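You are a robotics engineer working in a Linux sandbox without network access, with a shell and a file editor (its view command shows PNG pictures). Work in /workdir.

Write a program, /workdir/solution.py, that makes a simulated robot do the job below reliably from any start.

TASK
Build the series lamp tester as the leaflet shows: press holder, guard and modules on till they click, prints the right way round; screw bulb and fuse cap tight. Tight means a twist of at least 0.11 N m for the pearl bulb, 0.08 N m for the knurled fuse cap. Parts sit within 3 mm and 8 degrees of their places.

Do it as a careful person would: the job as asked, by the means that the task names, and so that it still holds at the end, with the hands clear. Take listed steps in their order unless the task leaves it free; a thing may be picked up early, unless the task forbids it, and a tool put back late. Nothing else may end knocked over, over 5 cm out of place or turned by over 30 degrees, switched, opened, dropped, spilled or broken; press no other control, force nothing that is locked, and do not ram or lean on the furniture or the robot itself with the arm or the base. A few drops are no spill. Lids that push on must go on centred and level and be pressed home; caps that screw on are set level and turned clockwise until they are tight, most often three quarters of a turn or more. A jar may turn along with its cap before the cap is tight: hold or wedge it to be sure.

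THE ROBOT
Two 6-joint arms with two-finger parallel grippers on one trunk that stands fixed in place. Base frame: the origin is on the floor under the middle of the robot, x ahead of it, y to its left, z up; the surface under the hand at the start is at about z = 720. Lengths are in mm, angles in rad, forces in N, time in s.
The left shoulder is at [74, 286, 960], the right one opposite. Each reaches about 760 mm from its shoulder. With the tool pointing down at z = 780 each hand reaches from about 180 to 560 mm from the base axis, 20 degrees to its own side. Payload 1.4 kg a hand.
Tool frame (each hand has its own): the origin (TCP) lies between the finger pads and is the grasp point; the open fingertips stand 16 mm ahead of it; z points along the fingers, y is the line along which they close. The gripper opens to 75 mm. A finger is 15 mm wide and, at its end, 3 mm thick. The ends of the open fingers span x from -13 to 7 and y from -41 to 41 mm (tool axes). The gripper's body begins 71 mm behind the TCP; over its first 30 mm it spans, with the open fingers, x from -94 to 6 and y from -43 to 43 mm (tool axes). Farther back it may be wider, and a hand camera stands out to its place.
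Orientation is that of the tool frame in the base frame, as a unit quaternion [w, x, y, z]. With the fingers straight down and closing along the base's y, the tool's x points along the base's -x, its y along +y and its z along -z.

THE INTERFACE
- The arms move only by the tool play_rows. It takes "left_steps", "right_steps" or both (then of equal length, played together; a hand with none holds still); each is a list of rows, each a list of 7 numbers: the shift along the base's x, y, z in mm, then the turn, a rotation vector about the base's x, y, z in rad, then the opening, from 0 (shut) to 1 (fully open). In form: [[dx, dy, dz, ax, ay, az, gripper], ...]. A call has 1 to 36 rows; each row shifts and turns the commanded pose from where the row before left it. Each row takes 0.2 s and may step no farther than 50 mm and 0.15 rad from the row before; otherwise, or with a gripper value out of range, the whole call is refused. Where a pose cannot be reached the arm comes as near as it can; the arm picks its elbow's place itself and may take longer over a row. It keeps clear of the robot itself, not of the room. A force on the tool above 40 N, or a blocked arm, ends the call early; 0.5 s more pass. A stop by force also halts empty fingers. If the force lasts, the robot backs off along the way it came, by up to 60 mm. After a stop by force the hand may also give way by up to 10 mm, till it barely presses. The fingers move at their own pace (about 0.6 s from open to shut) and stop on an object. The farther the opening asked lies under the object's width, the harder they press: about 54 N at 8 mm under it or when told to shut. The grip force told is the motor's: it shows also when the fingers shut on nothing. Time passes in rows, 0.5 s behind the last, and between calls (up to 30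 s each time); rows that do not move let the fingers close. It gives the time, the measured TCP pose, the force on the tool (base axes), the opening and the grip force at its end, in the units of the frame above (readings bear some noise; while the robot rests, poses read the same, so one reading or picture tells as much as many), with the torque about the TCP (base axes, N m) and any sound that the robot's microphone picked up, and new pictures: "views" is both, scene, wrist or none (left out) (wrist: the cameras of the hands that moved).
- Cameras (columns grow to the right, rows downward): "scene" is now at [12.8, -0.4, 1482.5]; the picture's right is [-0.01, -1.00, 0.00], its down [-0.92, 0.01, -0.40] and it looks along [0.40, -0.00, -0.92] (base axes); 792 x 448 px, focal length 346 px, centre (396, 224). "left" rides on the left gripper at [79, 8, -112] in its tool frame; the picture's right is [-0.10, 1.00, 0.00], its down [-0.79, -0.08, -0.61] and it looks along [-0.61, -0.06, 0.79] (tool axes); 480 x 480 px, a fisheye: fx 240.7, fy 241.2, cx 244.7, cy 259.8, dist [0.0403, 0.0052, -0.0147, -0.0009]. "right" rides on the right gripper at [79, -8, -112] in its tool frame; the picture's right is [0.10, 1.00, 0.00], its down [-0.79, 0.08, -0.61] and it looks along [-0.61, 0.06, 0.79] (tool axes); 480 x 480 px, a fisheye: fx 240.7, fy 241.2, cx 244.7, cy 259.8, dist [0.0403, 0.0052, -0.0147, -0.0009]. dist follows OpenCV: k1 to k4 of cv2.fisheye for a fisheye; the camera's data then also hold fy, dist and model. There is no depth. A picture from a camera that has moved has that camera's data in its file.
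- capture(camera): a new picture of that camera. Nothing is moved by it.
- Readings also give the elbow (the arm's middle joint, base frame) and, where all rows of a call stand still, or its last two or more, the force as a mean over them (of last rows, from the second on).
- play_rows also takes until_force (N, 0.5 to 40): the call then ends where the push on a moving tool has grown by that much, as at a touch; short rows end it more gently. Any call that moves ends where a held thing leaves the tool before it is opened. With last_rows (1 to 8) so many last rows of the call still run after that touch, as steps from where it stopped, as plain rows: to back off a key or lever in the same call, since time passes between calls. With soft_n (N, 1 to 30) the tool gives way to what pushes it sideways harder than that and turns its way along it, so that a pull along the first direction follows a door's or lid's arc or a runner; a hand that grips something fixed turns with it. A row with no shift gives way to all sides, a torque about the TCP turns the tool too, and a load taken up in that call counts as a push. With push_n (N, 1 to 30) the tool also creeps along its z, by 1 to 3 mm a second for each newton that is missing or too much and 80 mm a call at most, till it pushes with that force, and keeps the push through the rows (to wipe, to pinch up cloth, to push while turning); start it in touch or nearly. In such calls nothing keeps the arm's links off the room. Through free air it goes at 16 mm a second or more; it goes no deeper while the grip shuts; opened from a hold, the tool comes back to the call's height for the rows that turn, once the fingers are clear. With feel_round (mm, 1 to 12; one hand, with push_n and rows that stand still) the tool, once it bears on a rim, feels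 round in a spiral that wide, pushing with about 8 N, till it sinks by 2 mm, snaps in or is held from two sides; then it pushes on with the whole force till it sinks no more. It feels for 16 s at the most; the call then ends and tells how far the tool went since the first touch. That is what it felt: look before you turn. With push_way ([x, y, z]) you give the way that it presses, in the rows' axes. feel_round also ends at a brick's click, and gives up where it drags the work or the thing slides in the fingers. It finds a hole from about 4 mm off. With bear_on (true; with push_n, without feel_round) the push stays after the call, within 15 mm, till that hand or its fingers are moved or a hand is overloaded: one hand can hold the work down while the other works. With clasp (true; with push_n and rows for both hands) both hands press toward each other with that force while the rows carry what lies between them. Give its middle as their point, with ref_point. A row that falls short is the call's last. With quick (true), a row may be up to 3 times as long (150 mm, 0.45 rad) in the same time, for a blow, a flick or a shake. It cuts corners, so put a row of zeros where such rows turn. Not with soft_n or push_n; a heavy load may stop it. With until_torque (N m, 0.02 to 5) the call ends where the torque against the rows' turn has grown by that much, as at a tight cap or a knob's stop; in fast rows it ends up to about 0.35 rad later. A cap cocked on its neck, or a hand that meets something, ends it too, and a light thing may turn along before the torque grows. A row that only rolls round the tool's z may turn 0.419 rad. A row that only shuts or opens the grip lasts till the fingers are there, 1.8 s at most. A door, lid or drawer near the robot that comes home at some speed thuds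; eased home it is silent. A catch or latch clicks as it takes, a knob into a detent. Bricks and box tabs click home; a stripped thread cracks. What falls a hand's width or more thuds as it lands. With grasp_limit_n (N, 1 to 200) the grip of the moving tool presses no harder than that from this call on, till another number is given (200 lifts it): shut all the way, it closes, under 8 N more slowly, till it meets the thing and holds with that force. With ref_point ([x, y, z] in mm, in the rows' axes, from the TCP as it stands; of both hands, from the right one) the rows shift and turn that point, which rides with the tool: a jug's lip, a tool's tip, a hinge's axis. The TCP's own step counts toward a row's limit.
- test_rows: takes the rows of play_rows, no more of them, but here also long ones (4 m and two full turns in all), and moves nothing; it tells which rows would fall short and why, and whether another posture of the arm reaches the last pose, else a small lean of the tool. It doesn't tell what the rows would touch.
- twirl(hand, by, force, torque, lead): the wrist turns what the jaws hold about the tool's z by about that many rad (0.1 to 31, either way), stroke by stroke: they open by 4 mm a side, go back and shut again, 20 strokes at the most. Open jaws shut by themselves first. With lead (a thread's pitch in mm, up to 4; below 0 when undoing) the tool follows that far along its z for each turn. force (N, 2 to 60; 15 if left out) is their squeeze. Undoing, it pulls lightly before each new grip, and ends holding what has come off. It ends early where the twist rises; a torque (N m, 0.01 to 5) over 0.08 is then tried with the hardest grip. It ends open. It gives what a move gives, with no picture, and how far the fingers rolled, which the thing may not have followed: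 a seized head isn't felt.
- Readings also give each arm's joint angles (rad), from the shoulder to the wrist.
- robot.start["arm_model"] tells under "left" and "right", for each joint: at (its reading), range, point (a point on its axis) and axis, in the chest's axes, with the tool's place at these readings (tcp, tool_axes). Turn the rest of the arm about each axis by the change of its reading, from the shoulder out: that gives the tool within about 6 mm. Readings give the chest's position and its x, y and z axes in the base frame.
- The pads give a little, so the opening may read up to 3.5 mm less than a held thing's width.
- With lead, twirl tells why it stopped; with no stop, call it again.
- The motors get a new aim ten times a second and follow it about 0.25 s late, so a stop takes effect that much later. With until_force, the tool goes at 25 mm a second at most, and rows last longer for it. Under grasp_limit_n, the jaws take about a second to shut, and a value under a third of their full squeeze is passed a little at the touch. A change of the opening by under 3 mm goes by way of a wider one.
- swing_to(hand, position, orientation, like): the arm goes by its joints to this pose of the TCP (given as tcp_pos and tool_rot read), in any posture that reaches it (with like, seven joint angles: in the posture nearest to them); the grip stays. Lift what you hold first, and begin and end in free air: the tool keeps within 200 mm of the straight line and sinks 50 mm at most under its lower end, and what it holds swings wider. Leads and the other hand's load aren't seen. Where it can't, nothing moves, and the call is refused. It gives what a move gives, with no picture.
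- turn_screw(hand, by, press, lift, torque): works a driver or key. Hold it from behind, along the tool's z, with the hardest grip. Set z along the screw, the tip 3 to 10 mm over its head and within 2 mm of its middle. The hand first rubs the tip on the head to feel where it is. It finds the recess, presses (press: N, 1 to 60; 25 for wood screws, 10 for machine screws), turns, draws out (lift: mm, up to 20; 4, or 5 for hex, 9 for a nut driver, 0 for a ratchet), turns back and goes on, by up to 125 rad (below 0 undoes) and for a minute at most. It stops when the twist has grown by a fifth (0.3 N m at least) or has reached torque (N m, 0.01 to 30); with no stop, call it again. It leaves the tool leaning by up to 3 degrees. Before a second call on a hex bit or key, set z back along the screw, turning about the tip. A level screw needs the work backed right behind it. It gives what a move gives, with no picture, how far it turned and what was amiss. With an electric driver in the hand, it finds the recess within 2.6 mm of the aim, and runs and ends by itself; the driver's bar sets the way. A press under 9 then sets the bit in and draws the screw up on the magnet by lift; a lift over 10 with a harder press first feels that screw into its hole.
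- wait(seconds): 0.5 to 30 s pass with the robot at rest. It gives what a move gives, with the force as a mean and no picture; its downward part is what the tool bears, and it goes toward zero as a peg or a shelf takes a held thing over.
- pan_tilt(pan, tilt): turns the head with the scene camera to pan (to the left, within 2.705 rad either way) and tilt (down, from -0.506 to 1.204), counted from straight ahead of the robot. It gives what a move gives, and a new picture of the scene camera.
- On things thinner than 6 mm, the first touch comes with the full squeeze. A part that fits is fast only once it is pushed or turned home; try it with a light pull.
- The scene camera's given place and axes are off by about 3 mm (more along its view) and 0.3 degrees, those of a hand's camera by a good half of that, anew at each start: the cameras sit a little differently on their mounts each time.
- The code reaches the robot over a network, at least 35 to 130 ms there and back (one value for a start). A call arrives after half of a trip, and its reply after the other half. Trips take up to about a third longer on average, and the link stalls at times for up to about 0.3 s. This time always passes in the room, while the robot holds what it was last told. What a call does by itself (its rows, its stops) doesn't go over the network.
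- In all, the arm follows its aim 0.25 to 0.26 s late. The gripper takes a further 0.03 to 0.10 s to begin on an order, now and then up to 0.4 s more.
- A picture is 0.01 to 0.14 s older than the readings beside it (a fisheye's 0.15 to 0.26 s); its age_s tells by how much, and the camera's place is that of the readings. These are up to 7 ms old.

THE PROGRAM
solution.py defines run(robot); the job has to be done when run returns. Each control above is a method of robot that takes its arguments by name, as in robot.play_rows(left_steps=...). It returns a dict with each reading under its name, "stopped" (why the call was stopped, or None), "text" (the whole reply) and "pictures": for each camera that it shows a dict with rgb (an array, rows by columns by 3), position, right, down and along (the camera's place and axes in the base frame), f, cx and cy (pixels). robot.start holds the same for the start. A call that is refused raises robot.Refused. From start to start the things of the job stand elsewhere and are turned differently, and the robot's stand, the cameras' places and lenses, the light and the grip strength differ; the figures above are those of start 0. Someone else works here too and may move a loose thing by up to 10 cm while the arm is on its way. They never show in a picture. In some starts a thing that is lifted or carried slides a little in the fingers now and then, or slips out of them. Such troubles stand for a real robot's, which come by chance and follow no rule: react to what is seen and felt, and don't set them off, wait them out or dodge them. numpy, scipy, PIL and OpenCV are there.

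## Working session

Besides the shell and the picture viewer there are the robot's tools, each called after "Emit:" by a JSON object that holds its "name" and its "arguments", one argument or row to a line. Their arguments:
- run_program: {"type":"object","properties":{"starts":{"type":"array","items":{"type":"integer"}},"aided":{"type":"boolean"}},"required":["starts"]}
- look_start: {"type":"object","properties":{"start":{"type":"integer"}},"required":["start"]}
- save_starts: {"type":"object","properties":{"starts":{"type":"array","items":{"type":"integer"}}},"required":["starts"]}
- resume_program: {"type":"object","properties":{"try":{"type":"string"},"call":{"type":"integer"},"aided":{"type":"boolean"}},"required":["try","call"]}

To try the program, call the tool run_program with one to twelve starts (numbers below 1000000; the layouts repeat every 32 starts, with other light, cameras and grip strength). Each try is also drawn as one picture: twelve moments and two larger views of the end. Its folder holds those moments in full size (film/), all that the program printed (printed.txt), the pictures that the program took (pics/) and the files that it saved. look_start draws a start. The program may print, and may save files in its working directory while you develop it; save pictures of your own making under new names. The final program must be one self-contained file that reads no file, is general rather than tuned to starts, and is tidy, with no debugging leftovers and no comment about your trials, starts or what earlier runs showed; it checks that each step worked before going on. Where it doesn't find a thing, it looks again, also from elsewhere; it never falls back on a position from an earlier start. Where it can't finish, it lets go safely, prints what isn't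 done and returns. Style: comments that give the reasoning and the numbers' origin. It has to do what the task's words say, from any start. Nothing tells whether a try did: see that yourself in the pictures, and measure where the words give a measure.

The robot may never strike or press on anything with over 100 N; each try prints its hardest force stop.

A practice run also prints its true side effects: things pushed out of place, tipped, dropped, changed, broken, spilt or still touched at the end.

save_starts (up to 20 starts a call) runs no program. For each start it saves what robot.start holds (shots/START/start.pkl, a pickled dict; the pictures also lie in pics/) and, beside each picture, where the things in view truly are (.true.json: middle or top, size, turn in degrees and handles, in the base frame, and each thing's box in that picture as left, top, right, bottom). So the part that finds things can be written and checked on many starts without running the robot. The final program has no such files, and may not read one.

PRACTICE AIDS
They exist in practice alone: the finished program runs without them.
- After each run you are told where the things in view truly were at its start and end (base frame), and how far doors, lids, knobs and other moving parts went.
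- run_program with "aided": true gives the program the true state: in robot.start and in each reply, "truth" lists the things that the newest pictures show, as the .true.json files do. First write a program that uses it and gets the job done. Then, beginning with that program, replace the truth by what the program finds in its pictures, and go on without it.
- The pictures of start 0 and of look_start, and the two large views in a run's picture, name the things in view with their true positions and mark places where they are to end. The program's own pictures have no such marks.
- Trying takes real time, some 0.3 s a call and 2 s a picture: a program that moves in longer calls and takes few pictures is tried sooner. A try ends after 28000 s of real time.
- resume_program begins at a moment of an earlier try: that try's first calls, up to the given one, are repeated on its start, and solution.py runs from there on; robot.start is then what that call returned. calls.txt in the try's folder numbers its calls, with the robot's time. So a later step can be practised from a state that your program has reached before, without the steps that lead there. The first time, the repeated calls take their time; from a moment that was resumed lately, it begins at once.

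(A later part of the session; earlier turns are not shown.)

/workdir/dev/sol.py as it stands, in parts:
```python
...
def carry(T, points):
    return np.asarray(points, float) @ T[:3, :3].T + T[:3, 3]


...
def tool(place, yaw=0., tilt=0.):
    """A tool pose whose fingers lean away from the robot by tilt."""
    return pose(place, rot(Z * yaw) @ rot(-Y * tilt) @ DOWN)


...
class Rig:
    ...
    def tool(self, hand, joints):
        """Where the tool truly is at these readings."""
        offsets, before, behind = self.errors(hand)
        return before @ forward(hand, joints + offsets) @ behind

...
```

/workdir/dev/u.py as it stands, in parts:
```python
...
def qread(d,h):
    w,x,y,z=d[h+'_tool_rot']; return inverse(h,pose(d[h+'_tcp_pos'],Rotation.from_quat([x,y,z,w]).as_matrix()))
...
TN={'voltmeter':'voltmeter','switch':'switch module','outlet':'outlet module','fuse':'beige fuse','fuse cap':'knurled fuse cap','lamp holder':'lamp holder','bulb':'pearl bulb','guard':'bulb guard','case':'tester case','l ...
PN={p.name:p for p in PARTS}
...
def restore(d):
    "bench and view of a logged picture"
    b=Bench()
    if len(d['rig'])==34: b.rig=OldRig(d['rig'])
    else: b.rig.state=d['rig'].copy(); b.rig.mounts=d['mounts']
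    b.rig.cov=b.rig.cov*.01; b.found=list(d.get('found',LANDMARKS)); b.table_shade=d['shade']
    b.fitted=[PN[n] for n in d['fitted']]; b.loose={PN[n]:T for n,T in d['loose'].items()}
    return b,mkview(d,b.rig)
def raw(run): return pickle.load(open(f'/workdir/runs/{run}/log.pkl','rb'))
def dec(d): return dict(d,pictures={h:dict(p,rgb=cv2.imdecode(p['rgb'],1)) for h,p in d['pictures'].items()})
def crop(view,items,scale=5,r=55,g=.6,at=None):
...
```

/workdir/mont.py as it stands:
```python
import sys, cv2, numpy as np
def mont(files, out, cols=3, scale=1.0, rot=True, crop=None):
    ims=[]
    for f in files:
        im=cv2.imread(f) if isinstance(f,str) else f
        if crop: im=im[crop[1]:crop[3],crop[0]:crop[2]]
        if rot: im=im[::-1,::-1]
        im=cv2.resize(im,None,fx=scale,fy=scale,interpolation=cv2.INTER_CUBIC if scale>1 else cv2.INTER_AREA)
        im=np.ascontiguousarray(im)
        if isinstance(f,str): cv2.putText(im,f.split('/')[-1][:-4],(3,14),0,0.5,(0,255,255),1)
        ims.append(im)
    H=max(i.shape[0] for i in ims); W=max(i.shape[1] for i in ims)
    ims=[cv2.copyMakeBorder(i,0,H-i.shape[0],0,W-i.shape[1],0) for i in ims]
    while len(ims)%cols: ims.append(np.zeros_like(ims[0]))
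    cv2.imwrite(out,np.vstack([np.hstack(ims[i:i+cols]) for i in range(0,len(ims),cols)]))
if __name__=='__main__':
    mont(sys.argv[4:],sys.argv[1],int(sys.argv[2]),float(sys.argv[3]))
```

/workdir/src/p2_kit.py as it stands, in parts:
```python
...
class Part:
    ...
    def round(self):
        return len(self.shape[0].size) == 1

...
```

```bash
cd /workdir; cat src/p0_head.py src/p1_shapes.py src/p2_kit.py src/p3_see.py
```

```text
"""Builds the series lamp tester with two soft arms and their hand cameras.

The arms' readings are off by millimetres and degrees, while the parts fit with half a
millimetre of play.  So everything is measured in the hands' pictures, by fitting the edges of
simple solids, and a part is always measured against the case in one and the same picture.

Lengths are in mm, angles in rad; a pose is a 4 x 4 matrix in the base frame unless told otherwise.
"""
import copy
import itertools
from contextlib import suppress
from dataclasses import dataclass, field, replace
from functools import cached_property, lru_cache

import cv2
import numpy as np
from scipy import ndimage
from scipy.linalg import block_diag
from scipy.spatial.transform import Rotation


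class Trouble(Exception):
    """A step did not go as planned; the job looks again and makes a new plan."""


# ---------------------------------------------------------------------------------- geometry

X, Y, Z = np.eye(3)
DOWN = np.diag([-1., 1, -1])        # the tool straight down, its camera on the robot's side


def rot(vector):
    return cv2.Rodrigues(np.asarray(vector, float))[0]


def pose(place=(0, 0, 0), axes=np.eye(3)):
    T = np.eye(4)
    T[:3, :3], T[:3, 3] = axes, place
    return T


def turn(vector):
    return pose(axes=rot(vector))


def inv(T):
    return pose(-T[:3, :3].T @ T[:3, 3], T[:3, :3].T)


def carry(T, points):
    return np.asarray(points, float) @ T[:3, :3].T + T[:3, 3]


def up(T, height):
    return pose(Z * height) @ T


def gap(A, B):
    """The shift and the rotation vector that take pose B to pose A."""
    return np.r_[A[:3, 3] - B[:3, 3], Rotation.from_matrix(A[:3, :3] @ B[:3, :3].T).as_rotvec()]


def nudge(T, step):
    """Undoes gap: T shifted, and turned about its own origin."""
    return pose(T[:3, 3] + step[:3], rot(step[3:6]) @ T[:3, :3])


def alike(A, B, shift, angle):
    return np.all(abs(A[:3, 3] - B[:3, 3]) < shift) and np.all(abs(gap(A, B)[3:]) < angle)


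def yaw_of(T):
    return np.arctan2(T[1, 0], T[0, 0])


def upright(T):
    return T[2, 2] > .98


def unit(v):
    return v / (np.linalg.norm(v, axis=-1, keepdims=True) + 1e-12)


def tool(place, yaw=0., tilt=0.):
    """A tool pose whose fingers lean away from the robot by tilt."""
    return pose(place, rot(Z * yaw) @ rot(-Y * tilt) @ DOWN)


# -------------------------------------------------------------------------------- kinematics

# Taken from the robot's arm model.  With all joints at zero the upper arm stands upright, the
# forearm is level and the tool points down.  Each link leads from one joint to the next.
SIDE = {'left': 1, 'right': -1}
JOINT_AXES = np.array([Z, Y, Y, Y, X, Z])
LINKS = np.array([[20, 0, 0], [0, 0, 264], [245, 0, 60], [0, 0, -74], [0, 0, 0], [-44, 0, -166.3]])
JOINT_LOW = np.array([-2.4, -1.5, -1.2, -3.0, -1.45, -1.98])
JOINT_HIGH = np.array([2.4, 2.0, 1.4, -0.07, 1.45, 1.98])


def shoulder(hand):
    return np.array([60., 300 * SIDE[hand], 960])


def chain(hand, joints):
    """The tool's pose, and each joint's place and axis."""
    place, axes, places, turns = shoulder(hand), np.eye(3), [], []
    for axis, link, angle in zip(JOINT_AXES, LINKS, joints):
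        places.append(place)
        turns.append(axes @ axis)
        axes = axes @ rot(axis * angle)
        place = place + axes @ link
    return pose(place, axes @ DOWN), np.array(places), np.array(turns)


def forward(hand, joints):
    return chain(hand, joints)[0]


def jacobian(hand, joints):
    T, places, axes = chain(hand, joints)
    return np.vstack([np.cross(axes, T[:3, 3] - places).T, axes.T])


def inverse(hand, T):
    """The joints (elbow up) for a pose or an array of poses; NaN where it is out of reach."""
    R = T[..., :3, :3] @ DOWN
    wrist = T[..., :3, 3] - R @ LINKS[5] - shoulder(hand)
    swing = np.arctan2(wrist[..., 1], wrist[..., 0])
    cos, sin = np.cos(swing)[..., None], np.sin(swing)[..., None]
    ahead, aside = cos * R[..., 0, :] + sin * R[..., 1, :], cos * R[..., 1, :] - sin * R[..., 0, :]
    pitch = np.arctan2(ahead[..., 2], R[..., 2, 2])
    out = np.hypot(wrist[..., 0], wrist[..., 1]) - LINKS[0, 0] - LINKS[3, 2] * np.sin(pitch)
    rise = wrist[..., 2] - LINKS[3, 2] * np.cos(pitch)
    upper, fore, span = LINKS[1, 2], np.linalg.norm(LINKS[2]), np.hypot(out, rise)
    with np.errstate(invalid='ignore'):
        lift = np.arccos((upper ** 2 + span ** 2 - fore ** 2) / (2 * upper * span))
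        drop = np.arccos((fore ** 2 + span ** 2 - upper ** 2) / (2 * fore * span))
    lean = np.pi / 2 - np.arctan2(rise, out) - lift
    elbow = np.arctan2(LINKS[2, 2], LINKS[2, 0]) + lift + drop - np.pi / 2
    return np.stack([swing, lean, elbow, pitch - lean - elbow, np.arcsin(np.clip(-aside[..., 2], -1, 1)),
                     np.arctan2(aside[..., 0], aside[..., 1])], -1)


# ------------------------------------------------------------------------------------ shapes

@lru_cache(None)
def outline(size, step):
    """Points round a circle (one size) or a rectangle (two), and their outward normals."""
    if len(size) == 1:
        count = max(12, int(np.pi * size[0] / step))
        angle = (np.arange(count) + .5) * 2 * np.pi / count
        normals = np.outer(np.cos(angle), X) + np.outer(np.sin(angle), Y)
        return normals * size[0] / 2, normals
    sides = []
    for out, along, (depth, length) in ((X, Y, size), (-X, Y, size), (Y, X, size[::-1]), (-Y, X, size[::-1])):
        reach = length / 2 - min(2, length / 4)                     # corners are blurred: keep off them
        row = np.outer(np.linspace(-reach, reach, max(2, int(length / step))), along)
        sides.append((row + out * depth / 2, 0 * row + out))
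    return np.concatenate(sides, 1)


@dataclass
class Solid:
    """An upright box (two sizes) or cylinder (one size).  With no height it is a flat mark.

    rims tells which outlines show in pictures: t(op), b(ottom), s(ides), and the c(reases) between
    its top and its near sides; 'ball' makes it a ball.  Its edges are rounded with the radius bevel.
    """
    size: tuple
    low: float
    high: float
    colour: str
    rims: str = 'tbs'
    bevel: float = 0.
    frame: np.ndarray = field(default_factory=pose)

    def hull(self):
        """Points round the solid's top and bottom, whose convex hull it is."""
        ring = outline(self.size, self.size[0] / 6)[0]
        if len(self.size) == 2:
            ring = np.vstack([ring, [(i * self.size[0], j * self.size[1], 0) for i in (-.5, .5) for j in (-.5, .5)]])
        if self.rims == 'ball':
            rings = [ring * np.cos(a) + Z * (self.low + self.size[0] * (1 + np.sin(a)) / 2)
                     for a in np.linspace(-np.pi / 2, np.pi / 2, 9)]
        else:
            rings = [ring + Z * self.low, ring + Z * self.high]
        return carry(self.frame, np.vstack(rings))

    def distance(self, points):
        """About how far outside the solid the points lie; negative inside."""
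        local = (points - self.frame[:3, 3]) @ self.frame[:3, :3]
        x, y, z = local[..., 0], local[..., 1], local[..., 2] - (self.low + self.high) / 2
        if self.rims == 'ball':
            return np.sqrt(x * x + y * y + z * z) - self.size[0] / 2
        beyond = [abs(z) - (self.high - self.low) / 2]
        beyond += [np.hypot(x, y) - self.size[0] / 2] if len(self.size) == 1 else [abs(x) - self.size[0] / 2, abs(y) - self.size[1] / 2]
        if self.bevel:
            return np.sqrt(sum(np.maximum(b + self.bevel, 0) ** 2 for b in beyond)) - self.bevel
        return np.max(beyond, 0)

    def edges(self, eye, step):
        """The silhouette seen from eye: runs of points, each with its tangent and a direction out of the solid."""
        eye = carry(inv(self.frame), eye)
        size = tuple(length - 2 * self.bevel for length in self.size)       # the core that the bevel is wrapped round
        low, high, radius = self.low + self.bevel, self.high - self.bevel, size[0] / 2
        ring, normals = outline(size, step)
        found = []
        if self.rims == 'ball':
            middle = Z * (low + radius)
            toward, near = unit(eye - middle), radius / np.linalg.norm(eye - middle)
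            across = unit(np.cross(toward, [0, 1, .01]))
            normals = normals[:, :2] @ [across, np.cross(toward, across)]
            found.append((middle + radius * (near * toward + np.sqrt(1 - near ** 2) * normals),
                          np.cross(toward, normals), normals))
        elif self.low == self.high:
            if eye[2] > high:
                found.append((ring + Z * high, np.cross(Z, normals), normals))
        else:
            ahead = np.sum((eye - ring) * normals, 1)       # how far the eye is in front of each side
            for rim, height, out in (('t', high, Z), ('b', low, -Z)):
                if rim in self.rims:
                    pick = (ahead > 0) != ((eye - Z * height) @ out > 0)
                    found.append((ring[pick] + Z * height, np.cross(Z, normals[pick]), normals[pick] + out))
            if 'c' in self.rims:        # on a side under 3.5 pixels high, the two edges run into each other
                pick = ahead * (high - low) / np.sum((eye - ring) ** 2, 1) > 3.5 / 240
                found.append((ring[pick] + Z * high, np.cross(Z, normals[pick]), normals[pick]))
            if 's' in self.rims:
                if len(size) == 1:
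                    half = np.arccos(min(1, radius / np.hypot(*eye[:2])))
                    corners = [radius * rot(Z * side * half) @ unit(eye * [1, 1, 0]) for side in (-1, 1)]
                else:
                    a, b = size[0] / 2, size[1] / 2
                    corners = [np.array([i * a, j * b, 0]) for i in (-1, 1) for j in (-1, 1)
                               if (i * eye[0] > a) != (j * eye[1] > b)]
                heights = np.arange(low + 1, high - .9, step)
                found += [(corner + np.outer(heights, Z), Z, unit(corner)) for corner in corners]
        runs = []
        for points, tangents, outward in found:
            across = unit(np.cross(tangents, points - eye))
            across *= np.sign(np.sum(across * outward, -1, keepdims=True))
            run = np.stack(np.broadcast_arrays(points + self.bevel * across, tangents, across), 1) @ self.frame[:3, :3].T
            run[:, 0] += self.frame[:3, 3]
            runs.append(run)
        return runs


def mark(size, place, colour, turned=(0, 0, 0)):
    return Solid(size, 0, 0, colour, frame=pose(place, rot(turned)))


def placed(shape, T):
    """A shape is a list of solids; this one stands at pose T."""
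    return [replace(solid, frame=T @ solid.frame) for solid in shape]


def hull(shape):
    return np.vstack([solid.hull() for solid in shape])


def distance(shape, points):
    nearest = np.full(points.shape[:-1], np.inf)
    for solid in shape:
        if solid.high > solid.low:
            nearest = np.minimum(nearest, solid.distance(points))
    return nearest


def hidden(shape, points, eye):
    """Which points the shape hides from the eye.  The red guard is an open cage and hides none."""
    rays = points[..., None, :] + unit(eye - points)[..., None, :] * 1.5 * 1.21 ** np.arange(24)[:, None]
    return (distance([solid for solid in shape if solid.colour != 'red'], rays) < -.05).any(-1)


# ----------------------------------------------------------------------------------- the kit

# The kit's measures were taken from pictures of it.  A part's origin is the middle of its foot;
# the case's is the middle of its panel.  Both have x pointing away from whoever reads the print.
TABLE = 720.
PANEL = 770.
PAD_TOP = {'left pad': 744., 'right pad': 736.}


@dataclass(eq=False)
class Part:
    name: str
    shape: list
    seat: tuple             # its foot in the case's frame, when it is home
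    mouth: float            # how high over the seat its foot stays if it misses the way in
    play: float             # how far off centre the mouth still takes it
    holds: tuple            # for each place to hold it: how low the fingertips may go from above, how high
    #                         from below, and its width there (along its x and y, or the diameter)
    squeeze: float = 200    # grip force; 200 is all there is
    hole: tuple = ()        # its hole in the panel
    light: tuple = ()       # points of its print that are lighter than those opposite them
    press: tuple = ()       # where fingertips may press it on: the height, and by how much they open less than its width
    thread: tuple = ()      # pitch, turns to its end, the twist asked for, a grip force that slips at about 0.35 N m
    sunk: float = 0         # how deep it may stand in a hole of its pad
    over: float = 0         # how far it must come straight down to its mouth
    cocks: tuple = (.25,)   # tilts at which it may come to rest in its mouth
    ends_alike: bool = False

    @property
    def round(self):
        return len(self.shape[0].size) == 1

    @property
    def middle(self):
        return Z * max(solid.high for solid in self.shape) / 2

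    @property
    def start(self):
        """How high over its seat its thread takes it."""
        return self.thread[0] * self.thread[1] if self.thread else 0

    @property
    def symmetry(self):
        """The turns about its own axis that make no difference to it."""
        count = 24 if self.round else 1 if self.light else 2
        return np.array([turn(Z * 2 * np.pi * k / count) for k in range(count)])

    def ready(self, T):
        """Whether it may go straight home from pose T.  A print can be read only on an upright part."""
        return upright(T) or not self.light

    @cached_property
    def rests(self):
        """The poses in which it can lie on a level surface with its middle over the origin; upright first."""
        points, found = hull(self.shape) - self.middle, {(0, 0, 1): pose()}
        tilts = np.radians(np.arange(0, 360, 2))
        for axis in (Y,) if self.round else (Y, X):
            heights = np.array([-carry(turn(axis * tilt), points)[:, 2].min() for tilt in tilts])
            stable = heights == ndimage.minimum_filter(heights, 15, mode='wrap')
            for tilt, height in zip(tilts[stable], heights[stable]):
                if not self.round or tilt <= np.pi / (1 + self.ends_alike):
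                    T = pose(Z * height) @ turn(axis * tilt) @ pose(-self.middle)
                    found.setdefault(tuple(T[2, :3].round(1)), T)
        return list(found.values())

    def stances(self, step, tumbled):
        """Its upright rest, or all its rests, at every yaw that makes a difference, step degrees apart."""
        return [turn(Z * np.radians(yaw)) @ rest for rest in self.rests[:None if tumbled else 1]
                for yaw in np.arange(0, 360 / (len(self.symmetry) if abs(rest[2, 2]) > .99 else 1), step)]


PARTS = [
    Part('voltmeter',
         [Solid((29.1, 43.7), .9, 22, 'dark', 'bs'), Solid((35.7, 49.8), 22, 33.6, 'dark', bevel=.7),
          mark((24, 44.5), (3, 0, 33.5), 'print')],
< truncated lines 349-399 >
...0, -.3, -.7)}
# A finger's corners in the tool's frame, y counted from its pad.
FINGER = np.array([(7, 0, 16), (7, 3, 16), (-4, 0, 16), (-4, 3, 16), (8, 24, -52),
                   (12, 24, -72), (12, 0, -72), (-62, 0, -72), (-62, 20, -72)], float)
# Likewise the ends of its two edges that stand out best in the hand's own camera: the inner and the outer one.
FINGER_EDGES = np.array([[(-7, -.3, 12), (-32, .62, -17)], [(7, 2.65, 13), (7, 5.66, -4)]])


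def mount(hand):
    """The hand camera's pose in the tool's frame, as the robot gives it."""
    side = SIDE[hand]
    axes = [[-.0975 * side, -.7871, -.609], [.9952, -.0771 * side, -.0597 * side], [0, -.612, .7908]]
    return pose((79.2, 7.7 * side, -112.3), Rotation.from_matrix(axes).as_matrix())


def sample(image, pixels, how=cv2.INTER_LINEAR):
    flat = pixels.reshape(-1, 2).astype(np.float32)
    grid = np.pad(flat, ((0, 1024 - len(flat) % 1024), (0, 0))).reshape(-1, 1024, 2)    # remap wants rows
    found = cv2.remap(image, grid, None, how).reshape((-1,) + image.shape[2:])
    return found[:len(flat)].reshape(pixels.shape[:-1] + image.shape[2:])


def spread(image, size):
    return cv2.dilate(image.astype(np.uint8), np.ones((size, size), np.uint8))


class View:
    """A picture of a hand's fisheye, with the joint readings at which it was taken."""

    def __init__(self, picture, hand, joints, opening, rig):
        self.lens, self.hand, self.joints = picture, hand, joints
        self.rgb = cv2.GaussianBlur(picture['rgb'].astype(np.float32), (0, 0), .6)
        self.camera = rig.camera(hand, joints)
        self.free = np.zeros(self.rgb.shape[:2], np.uint8)          # 1 where the room shows
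        cv2.circle(self.free, (int(picture['cx']), int(picture['cy'])), 262, 1, -1)     # the lens's circle
        self.free[:3] = self.free[:, :3] = self.free[:, -3:] = 0
        self.free[326:, 68:422] = 0                                 # the gripper's body
        for side in (-1, 1):
            finger = carry(self.camera @ inv(rig.mounts[hand]), (FINGER + Y * opening / 2) * [1, side, 1])
            self.free[self.silhouette(finger, 2)] = 0

    @cached_property
    def shades(self):
        """Logarithms of lightness, of red over green, and of blue over green."""
        red, green, blue = cv2.split(np.log(self.rgb + 6))
        return np.dstack([(red + green + blue) / 3, red - green, blue - green])

    def colours(self, table):
        """Masks of the kit's colours.  They are judged against the table's shade, which cancels the camera's cast."""
        light, red, blue = cv2.split(self.shades - table)
        pale, dark = (light > -.6) & (red < .3), (light < -.4) & (abs(red) < .35)
        masks = {'dark': dark, 'white': pale, 'metal': red < .3, 'print': pale, 'red': red > .55,
                 'green': (red < -.1) | (light > 0), 'brass': dark | (blue < -.2), 'beige': (blue < .03) | dark,
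                 'pink': (red > .25) & (red < .6) & (blue > -.02), 'cream': (red - blue > .12) & pale}
        return {name: spread(mask, 3) for name, mask in masks.items()}

    def stand_out(self, mask):
        """For the pixels under the mask: how much (0 to 1) they differ from the plain surface that most of them show."""
        v, u = np.array(np.nonzero(mask)) / 240 - 1
        terms = np.c_[u ** 0, u, v, u * u, u * v, v * v]            # the light changes slowly over the picture
        miss = shades = self.shades[mask] - np.median(self.shades[mask], 0)
        for scale in (2, 1.5, 1):
            weighed = terms / (1 + np.sum((miss / [.15, .04, .04] / scale) ** 2, 1, keepdims=True)) ** 2
            miss = shades - terms @ np.linalg.solve(weighed.T @ terms + np.eye(6), weighed.T @ shades)
        light, red, blue = miss.T
        # Grain tints a surface by 0.03 at most, and shadows darken it by up to 0.6.
        return np.clip(np.max([np.hypot(red, blue) / .035, light / .12, -light / .55], 0) - 1, 0, 1)

    @cached_property
    def strokes(self):
        """For eight directions of the normal: how well (0 to 100) an edge like that passes by each pixel."""
        tones = (800 * np.log(self.rgb + 20)).astype(np.float32)
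        slopes = [cv2.Sobel(tones, cv2.CV_32F, *order, scale=1 / 8) for order in ((1, 0), (0, 1))]
        strongest = np.hypot(*slopes).argmax(2)[..., None]
        dx, dy = (np.take_along_axis(slope, strongest, 2)[..., 0] for slope in slopes)
        # An edge rises by 3 % a pixel somewhere; grain stays under half of that.
        edge = (cv2.Canny(dx.astype(np.int16), dy.astype(np.int16), 14, 26, L2gradient=True) > 0) * self.free
        return np.array([cv2.GaussianBlur(spread(100 * edge * np.cos(np.arctan2(dy, dx) - k * np.pi / 8) ** 4, 3), (0, 0), .7)
                         for k in range(8)])

    @cached_property
    def busy(self):
        """Where edges lie so close together that no bare surface shows between them."""
        return cv2.morphologyEx((self.strokes.max(0) > 50).astype(np.uint8), cv2.MORPH_CLOSE, np.ones((19, 19), np.uint8))

    def project(self, points):
        local, lens = carry(inv(self.camera), points), self.lens
        radius = np.hypot(local[..., 0], local[..., 1]) + 1e-9
        angle = np.arctan2(radius, local[..., 2])
        bent = angle * np.polyval(np.r_[lens['dist'][::-1], 1], np.minimum(angle ** 2, 2))
        return local[..., :2] * (bent / radius)[..., None] * [lens['f'], lens['fy']] + [lens['cx'], lens['cy']]

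    def slopes(self, points):
        """How the points' pixels move with them: an array of 2 x 3 matrices."""
        return np.stack([self.project(points + .1 * axis) - self.project(points) for axis in (X, Y, Z)], -1) / .1

    def sees(self, pixels):
        return sample(self.free, pixels, cv2.INTER_NEAREST) > 0

    def silhouette(self, points, margin=0):
        mask = np.zeros_like(self.free)
        cv2.fillConvexPoly(mask, cv2.convexHull(np.round(self.project(points)).astype(np.int32)), 1)
        return spread(mask, 2 * margin + 1) > 0

    def without(self, shape, margin=3):
        """The same picture with this shape masked out."""
        view = copy.copy(self)
        for solid in shape:
            if solid.high > solid.low:
                view.free = view.free * ~self.silhouette(solid.hull(), margin)
        return view

    def without_edges(self, shape, T, scenery):
        """The same picture with a band masked out along those edges of the shape that the scenery leaves in sight."""
        view = copy.copy(self)
        view.free = self.free.copy()
        for u, v in self.edges(shape, T, scenery, 2)[1].round().astype(int):
            cv2.circle(view.free, (int(u), int(v)), 2, 0, -1)
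        return view

    def edges(self, shape, T, scenery=(), spacing=3.):
        """The shape's edge points in sight: places, pixels, outward normals there, and colours."""
        eye = carry(inv(T), self.camera[:3, 3])
        step = round(spacing * np.linalg.norm(eye) / self.lens['f'], 1)
        runs = [(run, solid.colour) for solid in shape for run in solid.edges(eye, step)]
        edges = np.concatenate([run for run, _ in runs] + [np.zeros((0, 3, 3))])
        colours = np.array([colour for run, colour in runs for _ in run])
        points = carry(T, edges[:, 0])
        pixels = self.project(points)
        along, out = (self.project(carry(T, edges[:, 0] + .1 * edges[:, k])) - pixels for k in (1, 2))
        normals = unit(along[:, ::-1] * [-1, 1])
        normals *= np.sign(np.sum(normals * out, 1))[:, None]
        keep = ~hidden(shape, edges[:, 0], eye) & ~hidden(scenery, points, self.camera[:3, 3])
        return points[keep], pixels[keep], normals[keep], colours[keep]

    def nearest_edges(self, pixels, normals, tones, reach):
        """For each point: how far along its normal the picture's edge lies, and its strength."""
        steps = np.arange(-reach - 1.5, reach + 1.51, .5)
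        line = pixels[:, None] + normals[:, None] * steps[:, None]
        along = normals[:, None, ::-1] * [-1, 1]
        profile = sum(sample(self.rgb, line + k * along) for k in (-1, 0, 1)) / 3
        fall = profile[:, :-4] - profile[:, 4:]
        fall = np.where(tones.any(1)[:, None], np.sum(fall * tones[:, None], 2), np.linalg.norm(fall, axis=2) / 1.7)
        before, here, after, steps = fall[:, :-2], fall[:, 1:-1], fall[:, 2:], steps[3:-3]
        peak = (here >= before) & (here > after) & (here > 0) & self.sees(line[:, 3:-3])
        merit = np.where(peak, np.sqrt(abs(here)) * np.exp(-.5 * (steps / reach) ** 2), 0)
        best = np.arange(len(pixels)), merit.argmax(1)
        a, b, c = before[best], here[best], after[best]
        return steps[best[1]] + .25 * (a - c) / np.minimum(a - 2 * b + c, -1e-6), np.where(merit[best] > 0, b, 0)


@dataclass
class Fit:
    pose: np.ndarray
    score: float = 0.       # the share of the shape's edge points that lie on an edge of the picture
    count: int = 0
    cov: np.ndarray = None


def doubt(sigmas, axes=np.eye(3)):
    """The covariance of a pose whose shifts and turns along these axes have such deviations."""
    both = np.kron(np.eye(2), axes)
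    return both @ np.diag(np.square(sigmas)) @ both.T


def fit_fuse(view, shape, guess, cov, scenery):
    """The fuse has mirror ends and next to no edges, but nothing near it is as yellow as its body.

    So the patch that the body should cover, less a blurred copy, is slid over the picture's yellowness.
    """
    body, eye = shape[0], view.camera[:3, 3]
    ring, normals = outline(body.size, .6)
    points = carry(guess, ring + Z * np.arange(body.low + .2, body.high, .4)[:, None, None])
    facing = np.maximum(0, np.sum(unit(eye - points) * (normals @ guess[:3, :3].T), -1))
    facing *= ~hidden(scenery, points, eye) & view.sees(view.project(points))
    if facing.sum() < 10:
        return Fit(guess)
    middle = np.average(points, (0, 1), facing[..., None] + 0 * points)
    centre, slope = view.project(middle), view.slopes(middle)
    patch = np.histogram2d(*(view.project(points) - centre).reshape(-1, 2).T[::-1], np.arange(-24.5, 25), weights=facing.ravel())[0]
    patch = ndimage.gaussian_filter(np.minimum(patch / np.median(patch[patch > 0]), 1), 1.2).astype(np.float32)
    patch -= ndimage.gaussian_filter(patch, 3)
    yellow = -sample(view.shades[..., 2], centre + grid(range(-34, 35), range(-34, 35))[..., 1::-1])
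    likeness = cv2.resize(cv2.matchTemplate(yellow, patch, cv2.TM_CCORR) / np.sum(patch ** 2), None, fx=10, fy=10, interpolation=cv2.INTER_CUBIC)
    shifts = (grid(range(210), range(210))[..., 1::-1] - 104.5) / 10
    J = np.c_[slope, np.cross(middle - guess[:3, 3], slope)]
    weight = np.linalg.inv(J @ cov @ J.T + .3 ** 2 * np.eye(2))
    best = np.unravel_index(np.where(np.sum(shifts @ weight * shifts, -1) < 4 ** 2, likeness, -1).argmax(), likeness.shape)
    # In the fingers or in its pad the body is yellower than its surroundings by 0.35 to 0.7.
    return Fit(nudge(guess, cov @ J.T @ weight @ shifts[best]), min(1, likeness[best] / .45), 50)


def robust_step(J, offsets, strength, reach, cov, strayed):
    """The change of some unknowns that best takes edge points by their offsets, and its covariance.

    The unknowns have strayed so far from a guess with covariance cov.  A clear edge is good to 0.7 pixels.
    """
    step, prior = np.zeros_like(strayed), np.linalg.inv(cov)
    for scale in np.geomspace(reach, max(.6, reach / 5), 6):        # outliers count less and less
        weights = np.clip(strength / 10, 0, 1) * (strength > 2) / (1 + ((offsets - J @ step) / scale) ** 2) ** 2 / .7 ** 2
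        left = np.linalg.inv(J.T @ (J * weights[:, None]) + prior)
        step = left @ (J.T @ (weights * offsets) - prior @ strayed)
    return step, left


def fit(view, shape, guess, cov, reaches=(6, 4, 3, 2, 2), start=None, scenery=(), spacing=3):
    """Moves the shape from guess, as far as cov makes likely, till its edges lie on the picture's.

    A seventh unknown tells by how many pixels blur makes light things seem to grow.
    """
    if shape[0].colour == 'beige':
        return fit_fuse(view, shape, guess, cov, scenery)
    T, bloom = guess if start is None else start, 0.
    prior = block_diag(cov, .3 ** 2)
    for reach in reaches:
        found = view.edges(shape, T, scenery, spacing)
        points, pixels, normals, colours = (values[view.sees(found[1])] for values in found)
        if len(points) < 8:
            return Fit(T)
        tones = np.array([TONES.get(colour, (0, 0, 0)) for colour in colours])
        offsets, strength = view.nearest_edges(pixels, normals, tones, reach)
        slope = np.einsum('ni,nij->nj', normals, view.slopes(points))
        J = np.c_[slope, np.cross(points - T[:3, 3], slope), (colours == 'print') * 1. - (colours == 'dark')]
        offsets -= J[:, 6] * bloom
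        step, left = robust_step(J, offsets, strength, reach, prior, np.r_[gap(T, guess), bloom])
        T, bloom = nudge(T, step), bloom + step[6]
    on_edge = (abs(offsets - J @ step) < 1) & (strength > 3)
    return Fit(T, on_edge.mean(), len(points), left[:6, :6])


def fit_mount(view, opening):
    """The camera's true pose on the tool, from where the open fingers' edges show.  It is some 1.5 mm off the given one."""
    view, found = copy.copy(view), np.zeros(4)          # its shift, and the pixels by which blur thins the fingers
    view.free = np.ones_like(view.free)
    sides = np.array([[1, 1, 1], [1, -1, 1]])[:, None, None]
    points = (np.linspace(FINGER_EDGES[:, 0], FINGER_EDGES[:, 1], 12, axis=1) + Y * opening / 2) * sides
    outward = np.array([-Y, Y])[:, None] * sides
    for reach in (8, 4, 2):
        view.camera = mount(view.hand) @ pose(found[:3])
        pixels = view.project(points)
        normals = unit(np.gradient(pixels, axis=2)[..., ::-1] * [-1, 1])
        normals *= np.sign(np.sum(normals * (view.project(points + outward) - pixels), -1, keepdims=True))
        pixels, normals = pixels.reshape(-1, 2), normals.reshape(-1, 2)
        offsets, strength = view.nearest_edges(pixels, normals, np.tile(TONES['dark'], (len(pixels), 1)), reach)
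        slope = np.einsum('ni,nij->nj', normals, view.slopes(points.reshape(-1, 3))) @ view.camera[:3, :3]
        J = -np.c_[slope, np.ones(len(slope))]
        found += robust_step(J, offsets + found[3], strength, reach, np.diag([2, 2, 2, .3]) ** 2, found)[0]
    return mount(view.hand) @ pose(found[:3])


def best_fit(view, shape, guess, cov, starts, scenery=(), spacing=3):
    """The best fit from several starting poses.  Only the three most promising are followed to the end."""
    def merit(found):
        return found.score * min(found.count, 20)
    rough = sorted((fit(view, shape, guess, cov, (9, 6, 3), start, scenery, spacing) for start in starts), key=merit)
    return max((fit(view, shape, guess, cov, (3, 2, 2), found.pose, scenery) for found in rough[:-4:-1]), key=merit)


def grid(xs, ys, z=0.):
    return np.stack(np.meshgrid(xs, ys, [z], indexing='ij'), -1)[:, :, 0].astype(float)
```

```bash
cd /workdir; cat dev/z4.py; cat dev/z6.py; cat dev/u.py; cat dev/exp6.py; tail -25 runs/030_start309/dbg.txt
```

```text
from u import *
run=sys.argv[1]; log=raw(run); ims=[]
for a in sys.argv[2:]:
    i=int(a); d=dec(log[i]); b,v=restore(d); h=d['hand']; n,held=d['held'][h]; P=PN[n]; T=b.rig.tool(h,qread(d,h))@held
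    print(i,[ (t['tilt'],t['yaw'],t['foot_top_z']) for t in d['truth'] if t['name']==TN[n]],T[:3,2].round(2),T[:3,3].round())
    ims.append(crop(v,[(P.shape,T)],scale=3,r=100,at=carry(T,Z*50))[::-1,::-1])
cv2.imwrite('/workdir/dev/z1.png',np.hstack(ims))
from u import *
n=sys.argv[1].replace('_',' ')
for run in [p.split('/')[-1] for a in sys.argv[2:] for p in sorted(glob.glob(f'/workdir/runs/{a}_start*'))]:
    try: log=raw(run)
    except Exception: continue
    o=[]; c=None; last=False
    for i,d in enumerate(log):
        T={t['name']:t for t in d.get('truth') or []}; c=T.get('tester case',c)
        on=d['tag'] in('go_in','let_go') and any(v[0]==n for v in d.get('held',{}).values())
        if (on or last) and TN[n] in T and c:
            t=T[TN[n]]; p=np.r_[np.subtract(t['centre'][:2],c['centre'][:2]),t['foot_top_z'][0]-770]-PN[n].seat
            o.append(f"{'' if d['tag']=='go_in' else 'L'}({p[0]:.0f},{p[1]:.0f},{p[2]:.0f})t{t['tilt']}")
        last=on
    if o: print(run,*o)
import sys,pickle,glob,time; sys.path.insert(0,'/workdir')
from mont import mont
from sol import *
np.set_printoptions(linewidth=200,suppress=True,precision=2)
def load(run):
    log=pickle.load(open(f'/workdir/runs/{run}/log.pkl','rb'))
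    for d in log:
        for c,p in d['pictures'].items(): p['rgb']=cv2.imdecode(p['rgb'],1)
    return log
def qread(d,h):
    w,x,y,z=d[h+'_tool_rot']; return inverse(h,pose(d[h+'_tcp_pos'],Rotation.from_quat([x,y,z,w]).as_matrix()))
def mkview(d,rig,h=None):
    h=h or d['hand']; return View(d['pictures'][h],h,qread(d,h),max(14,d[h+'_grip_width']),rig)
TN={'voltmeter':'voltmeter','switch':'switch module','outlet':'outlet module','fuse':'beige fuse','fuse cap':'knurled fuse cap','lamp holder':'lamp holder','bulb':'pearl bulb','guard':'bulb guard','case':'tester case','left pad':'lamp parts pad','right pad':'module pad','leaflet':'lamp tester leaflet'}
PN={p.name:p for p in PARTS}
def truths(log):
    T={}
    for d in log:
        for t in d.get('truth') or []: T.setdefault(t['name'],t)
    return {k:T[n] for k,n in TN.items() if n in T}
def tpose(n,t):
    R=rot(Z*np.radians(t['yaw']+90)); c=t['centre'][:2]
    if n=='case': return pose(c+[770],R)
    if 'pad' in n: return pose(c+[t['foot_top_z'][1]],R)
    if n=='leaflet': return pose(c+[720],R)@pose([-96,0,0])
    return pose(c+[t['foot_top_z'][0]],R)
def fmt(g): return f"{g[:3].round(1)} {np.degrees(g[3:]).round(1)}"
def draw(view,items,scale=2,box=None,g=.7):
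    im=cv2.resize((255*(view.lens['rgb'][...,::-1]/255.)**g).astype(np.uint8),None,fx=scale,fy=scale,interpolation=cv2.INTER_CUBIC)
    for shape,T in items:
        p=view.edges(shape,T)[1]
        for q,m in zip(p,view.sees(p)):
            if np.all(abs(q)<2000): cv2.circle(im,tuple(int(a) for a in np.round(((q+.5)*scale-.5)*16)),10,(0,255,255) if m else (255,0,0),-1,cv2.LINE_AA,4)
    if box:
        c=np.round((p.min(0)+p.max(0))/2*scale).astype(int); r=int(box*scale)
        im=cv2.copyMakeBorder(im,r,r,r,r,0)[max(0,c[1]):max(0,c[1])+2*r,max(0,c[0]):max(0,c[0])+2*r]
    return im
SURVEYS=sorted(p.split('/')[-1] for p in glob.glob('/workdir/runs/014_*'))+['013_start%d'%k for k in (7,8,10,11,13,24)]
def survey(run):
    log=load(run); rig=Rig()
    L=[d for d in log if d['tag']=='survey' and d['hand'] in d['pictures']]
    if run<'014': keep=L
    else: keep=[d for d,e in zip(L,L[1:]+[None]) if e is None or e['hand']!=d['hand'] or np.linalg.norm(np.subtract(e[e['hand']+'_tcp_pos'],d[d['hand']+'_tcp_pos']))>30]
    return rig,[mkview(d,rig) for d in keep],truths(log)

class OldRig(Rig):
    def __init__(s,old):
        super().__init__(); s.old=old; s.state[28:]=old[18:]; s.mounts={h:mount(h)@pose(old[9*i+6:9*i+9]) for i,h in enumerate(SIDE)}
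        for i in (0,1): s.state[14*i:14*i+14]=np.r_[old[9*i:9*i+6],np.zeros(8)]
def restore(d):
    "bench and view of a logged picture"
    b=Bench()
    if len(d['rig'])==34: b.rig=OldRig(d['rig'])
    else: b.rig.state=d['rig'].copy(); b.rig.mounts=d['mounts']
    b.rig.cov=b.rig.cov*.01; b.found=list(d.get('found',LANDMARKS)); b.table_shade=d['shade']
    b.fitted=[PN[n] for n in d['fitted']]; b.loose={PN[n]:T for n,T in d['loose'].items()}
    return b,mkview(d,b.rig)
def raw(run): return pickle.load(open(f'/workdir/runs/{run}/log.pkl','rb'))
def dec(d): return dict(d,pictures={h:dict(p,rgb=cv2.imdecode(p['rgb'],1)) for h,p in d['pictures'].items()})
def crop(view,items,scale=5,r=55,g=.6,at=None):
    c=view.project(carry(items[0][1],Z*16) if at is None else at); M=np.array([[scale,0,(r-c[0])*scale],[0,scale,(r-c[1])*scale]])
    im=cv2.warpAffine((255*(view.lens['rgb'][...,::-1]/255.)**g).astype(np.uint8),M,(2*r*scale,2*r*scale),flags=cv2.INTER_CUBIC)
    for shape,T in items:
        p=view.edges(shape,T)[1]
        for q,m in zip(p,view.sees(p)):
            if np.all(abs(q)<2000): cv2.circle(im,tuple(int(a) for a in np.round((M@[*q,1])*16)),14,(0,255,255) if m else (255,0,0),-1,cv2.LINE_AA,4)
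    return im
import os, numpy as np
def body(sol):
    from sol_s import Z,X,rot,pose,PARTS
    def f(job,r):
        start=int(os.getcwd().split('start')[-1]); b=job.bench
        names=('fuse','fuse cap') if start>=288 else ('lamp holder','bulb')
        job.survey(PARTS[0]); first,second=[p for p in PARTS if p.name in names]
        job.install(first); go=job.go_in; arms={a:a.move for a in job.arms}
        def off(arm,goal):
            e=pose(rot(Z*start*2.4)@X*2.5); arm.move(sol.up(goal,arm.part.mouth-8),pace=.3,free=False)
            return go(arm,e@goal)
        job.go_in=off; job.planner.failed=[]
        while not job.carrier: job.fetch(second)
        job.deliver(job.carrier)
    return f
34 t86 in hand  0.96/50 [ 0.2 -0.1 -0.1] [0. 0. 0.] 
34 t86 offset fuse [-1.2 -0.3 24.1] [0.1 0.6 0.1] | true [-1.  0. 23.] yaw 113 tilt 1
35 t88 went  [-0.3 -0.1 10.4] [0.1 0.2 0.1] 
35 t88 went  [-0.3 -0.1 10.4] [0.1 0.2 0.1] 
35 t88 went  [-0.3 -0.1 10.4] [0.1 0.2 0.1] 
36 t89 went  [0.4 0.  1.6] [ 0.2 -0.   0.1] 
40 t94 check fuse 0.63/50 merit 0.43 [-0.3 -0.3  1.5] [ 0. -0. -0.] | true [0. 0. 0.] yaw 113 tilt 0
44 t101 close fuse cap 0.55 | err [-0.6  0.6 -0.1] yaw -102 tilt 0/0
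47 t106 at fuse cap 1.00/55 moved [-0.8 -0.1 -0.2] [ 0.  -0.  -0.1] arm off [ 1.1 -0.   0.1] [0.  0.1 0. ] | err [-1.4  0.5 -0.3] yaw -102 tilt 0/0
48 t107 width  right 20.9 tilt 6 
49 t108 to  True [498. -37. 774.] [0. 0. 1.] 
51 t113 in hand  0.90/20 [-0.   0.4  0.1] [ 0.  0. -0.] 
51 t113 offset fuse cap [-1.3 -0.  40. ] [-0.4  0.3  0.1] | true [-1.  0. 39.] yaw 72 tilt 0
57 t127 in hand  1.00/24 [-0.5 -0.1  0.1] [ 0.1  0.2 -0. ] 
57 t127 offset fuse cap [-1.6 -1.8 21.6] [-0.1  0.2 -0.3] | true [-1. -1. 21.] yaw 71 tilt 0
60 t134 in hand  0.96/23 [-0.  0. -0.] [0.1 0.2 0. ] 
60 t134 offset fuse cap [-0.8 -0.9 16.9] [0.1 0.4 0.1] | true [ 0. -1. 16.] yaw 72 tilt 0
62 t136 went  [-0.7 -2.3  6. ] [-0.5  0.2 -0.1] 
62 t136 went  [-0.7 -2.3  6. ] [-0.5  0.2 -0.1] 
62 t136 went  [-0.7 -2.3  6. ] [-0.5  0.2 -0.1] 
66 t149 went  [-0.1  0.4  6.4] [ 0.1 -0.1 -0. ] 
70 t155 check fuse cap 0.13/23 merit 0.22 [ 0.  -0.  -2.9] [0. 0. 0.] | true [5. 1. 2.] yaw 72 tilt 13
70 t155 close fuse cap 0.33 by its mouth | err [-2.3  1.1  5.8] yaw -67 tilt 14/13
not done: voltmeter, switch, outlet, fuse cap, lamp holder, bulb, guard
DONE 1 sim 161.9 wall 245 cpu 30 MB 226
```

```bash
cd /workdir/dev; export OPENBLAS_NUM_THREADS=1; python3 z6.py fuse_cap 030; python3 z6.py bulb 030; cat > z7.py <<'E'
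from u import *
run=sys.argv[1]; log=raw(run); ims=[]
for a in sys.argv[2:]:
    i=int(a); d=dec(log[i]); b,v=restore(d); h=d['hand']; n,held=d['held'][h]; P=PN[n]; T=b.rig.tool(h,qread(d,h))@held
    print(i,[ (t['tilt'],t['yaw'],t['centre'],t['foot_top_z']) for t in d['truth'] if t['name']==TN[n]],T[:3,2].round(2),T[:3,3].round(1))
    ims.append(crop(v,[(P.shape,T)],scale=6,r=45,at=carry(T,P.middle))[::-1,::-1])
    ims.append(crop(v,[],scale=6,r=45,at=carry(T,P.middle))[::-1,::-1])
cv2.imwrite('/workdir/dev/z1.png',np.hstack(ims))
E
python3 z7.py 030_start315 54; sed -n '/^PARTS = /,$p' ../src/p2_kit.py
```

```text
030_start289 (0,0,6)t1 (0,0,5)t0 (0,0,5)t0 (0,0,5)t0 (0,0,5)t0 L(0,0,5)t0 L(0,0,5)t0
030_start297 (2,1,7)t1 (0,0,6)t0 (0,0,5)t0 (0,0,5)t0 (0,0,5)t0 L(0,0,5)t0 L(0,0,5)t0
030_start306 (0,0,5)t0 (0,0,4)t0 (0,0,5)t0 (0,0,5)t0 (0,0,5)t0 L(0,0,5)t0 L(0,0,5)t0
030_start309 (2,-1,6)t1 (2,-1,6)t1 (3,-1,6)t1 (4,1,6)t1 (3,1,6)t1 L(3,0,7)t1 L(5,1,2)t13
030_start316 (0,0,5)t0 (0,0,5)t0 (0,0,5)t0 (0,0,5)t0 (0,0,5)t0 L(0,0,5)t0 L(0,0,5)t0
030_start262 (2,0,15)t1 (0,0,9)t0 (0,0,9)t0 (0,0,9)t0 (0,0,9)t0 L(0,0,9)t0 L(0,0,9)t0
030_start283 (0,0,14)t1 (0,0,9)t0 (0,0,9)t0 (0,0,9)t0 (0,0,9)t0 L(0,0,9)t0 L(0,0,9)t0
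54 [(1, 114.0, [548.0, -183.0, 829.0], [818.0, 840.0])] [ 0. -0.  1.] [ 545.9 -186.4  813. ]
PARTS = [
    Part('voltmeter',
         [Solid((29.1, 43.7), .9, 22, 'dark', 'bs'), Solid((35.7, 49.8), 22, 33.6, 'dark', bevel=.7),
          mark((24, 44.5), (3, 0, 33.5), 'print')],
         seat=(30, -22, -22), mouth=22, play=1.0, holds=((25, 31, (36, 50)), (6, 14, (29, 43.7))), hole=(31, 45),
         cocks=(.25, .5), light=((12, 12, 33.5), (12.5, 0, 33.5), (12, -12, 33.5)), press=(33, 10)),
    Part('switch',
         [Solid((26.2, 20.5), 1, 22, 'dark', 'bs'), Solid((31.8, 25.7), 21.8, 30.7, 'dark', bevel=.9),
          mark((21.9, 15.9), (-.4, 0, 32.9), 'green', Y * -.104)],
         seat=(-33, 2, -22), mouth=22, play=1.0, holds=((25, 30, (32, 26)), (6, 14, (26, 20.5))), hole=(28, 22),
         cocks=(.25, .5, .75), light=((-6.8, 3, 32.2), (-6.8, -3, 32.2), (6, 0, 33.6), (7.5, 0, 33.7)), press=(30.7, 6)),
    Part('outlet',
         [Solid((22.4, 43.5), 1, 22, 'dark', 'bs'), Solid((28.8, 49.8), 21.3, 30.2, 'white', bevel=.5),
          mark((6.1, 7), (0, 8.3, 30.3), 'dark'), mark((6.1, 7), (0, -8.3, 30.3), 'dark')],
         seat=(-33, -66, -22), mouth=22, play=1.0, holds=((25, 29, (29, 50)), (6, 14, (22.4, 43.5))), hole=(24, 45),
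         cocks=(.25, .5, .75), press=(30.2, 10)),
    Part('fuse',
         [Solid((6,), 6.1, 26, 'beige', ''), Solid((6,), 0, 32, 'metal')],
         seat=(33, -88, -12), mouth=22, play=.8, holds=((24, 30, (6,)), (8, 14, (6,))), sunk=13, ends_alike=True),
    Part('fuse cap',
         [Solid((17.2,), 0, 3.4, 'dark', 'bs'), Solid((21.9,), 3.4, 21.8, 'dark', bevel=4.1)],
         seat=(33, -88, 4), mouth=16, play=1.3, holds=((8, 19, (22,)),), thread=(1.6, 3, .08, 30)),
    Part('lamp holder',
         [Solid((33.3,), .85, 18, 'white', 'bs'), Solid((57.7,), 17.4, 23.5, 'white', bevel=.5),
          Solid((49.1,), 23.4, 29.3, 'white', 'ts', .5), Solid((39.7,), 28, 56, 'white', 'ts'),
          mark((27.5,), (0, 0, 56), 'brass')],
         seat=(12, 68, -18), mouth=17, play=1.1, holds=((39, 52, (40,)), (14, 28, (57.6,))), hole=(35,),
         press=(58, 9), cocks=(.25, .45)),
    Part('bulb',
         [Solid((26.1,), 5.6, 24, 'metal', 'bs', 2.3), Solid((10,), 0, 5.6, 'metal', ''),
          Solid((33,), 27, 40, 'white', ''), Solid((44.6,), 29.3, 73.9, 'white', 'ball')],
         seat=(12, 68, 16), mouth=24, play=1.3, holds=((42, 62, (44,)),), squeeze=20, thread=(3.6, 2.5, .11, 14),
         sunk=21, cocks=(.25, .55, .85)),
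    Part('guard',
         [Solid((54.6,), 0, 10, 'red', 'bs'), Solid((54.6,), 42, 51, 'red', 'bs'),
          Solid((54.6,), 74.4, 87.9, 'red'), mark((15.9,), (0, 0, 99.6), 'red')],
         seat=(12, 68, 5), mouth=8, play=1.2, holds=((73, 52, (54,)), (41, 11, (54,))), squeeze=35,
         press=(101, 46), over=78),
]

CASE = [Solid((130, 230), -24, 0, 'cream', 'tc'), Solid((130, 230), TABLE - PANEL, -24, 'dark', '')]
FUSE_TUBE = Solid((12.7,), 1, 10, 'dark', 'ts', frame=pose((33, -88, 0)))
PAD = [Solid((184, 164), -24, 0, 'pink', ''), mark((181, 161), (0, 0, 0), 'pink')]
PAD_HOLE = mark((28,), (-45, -41, 0), 'dark')       # in the left pad; it looks much like the fuse cap
# An A3 card that leans back; its origin is the middle of its lower edge.
LEAFLET = [Solid((297, 420), -120, 0, 'white', '', frame=turn(-Y * 1.1) @ pose(X * 148.5)),
           Solid((297, 420), 0, 0, 'white', '', frame=turn(-Y * 1.1) @ pose(X * 148.5))]
```

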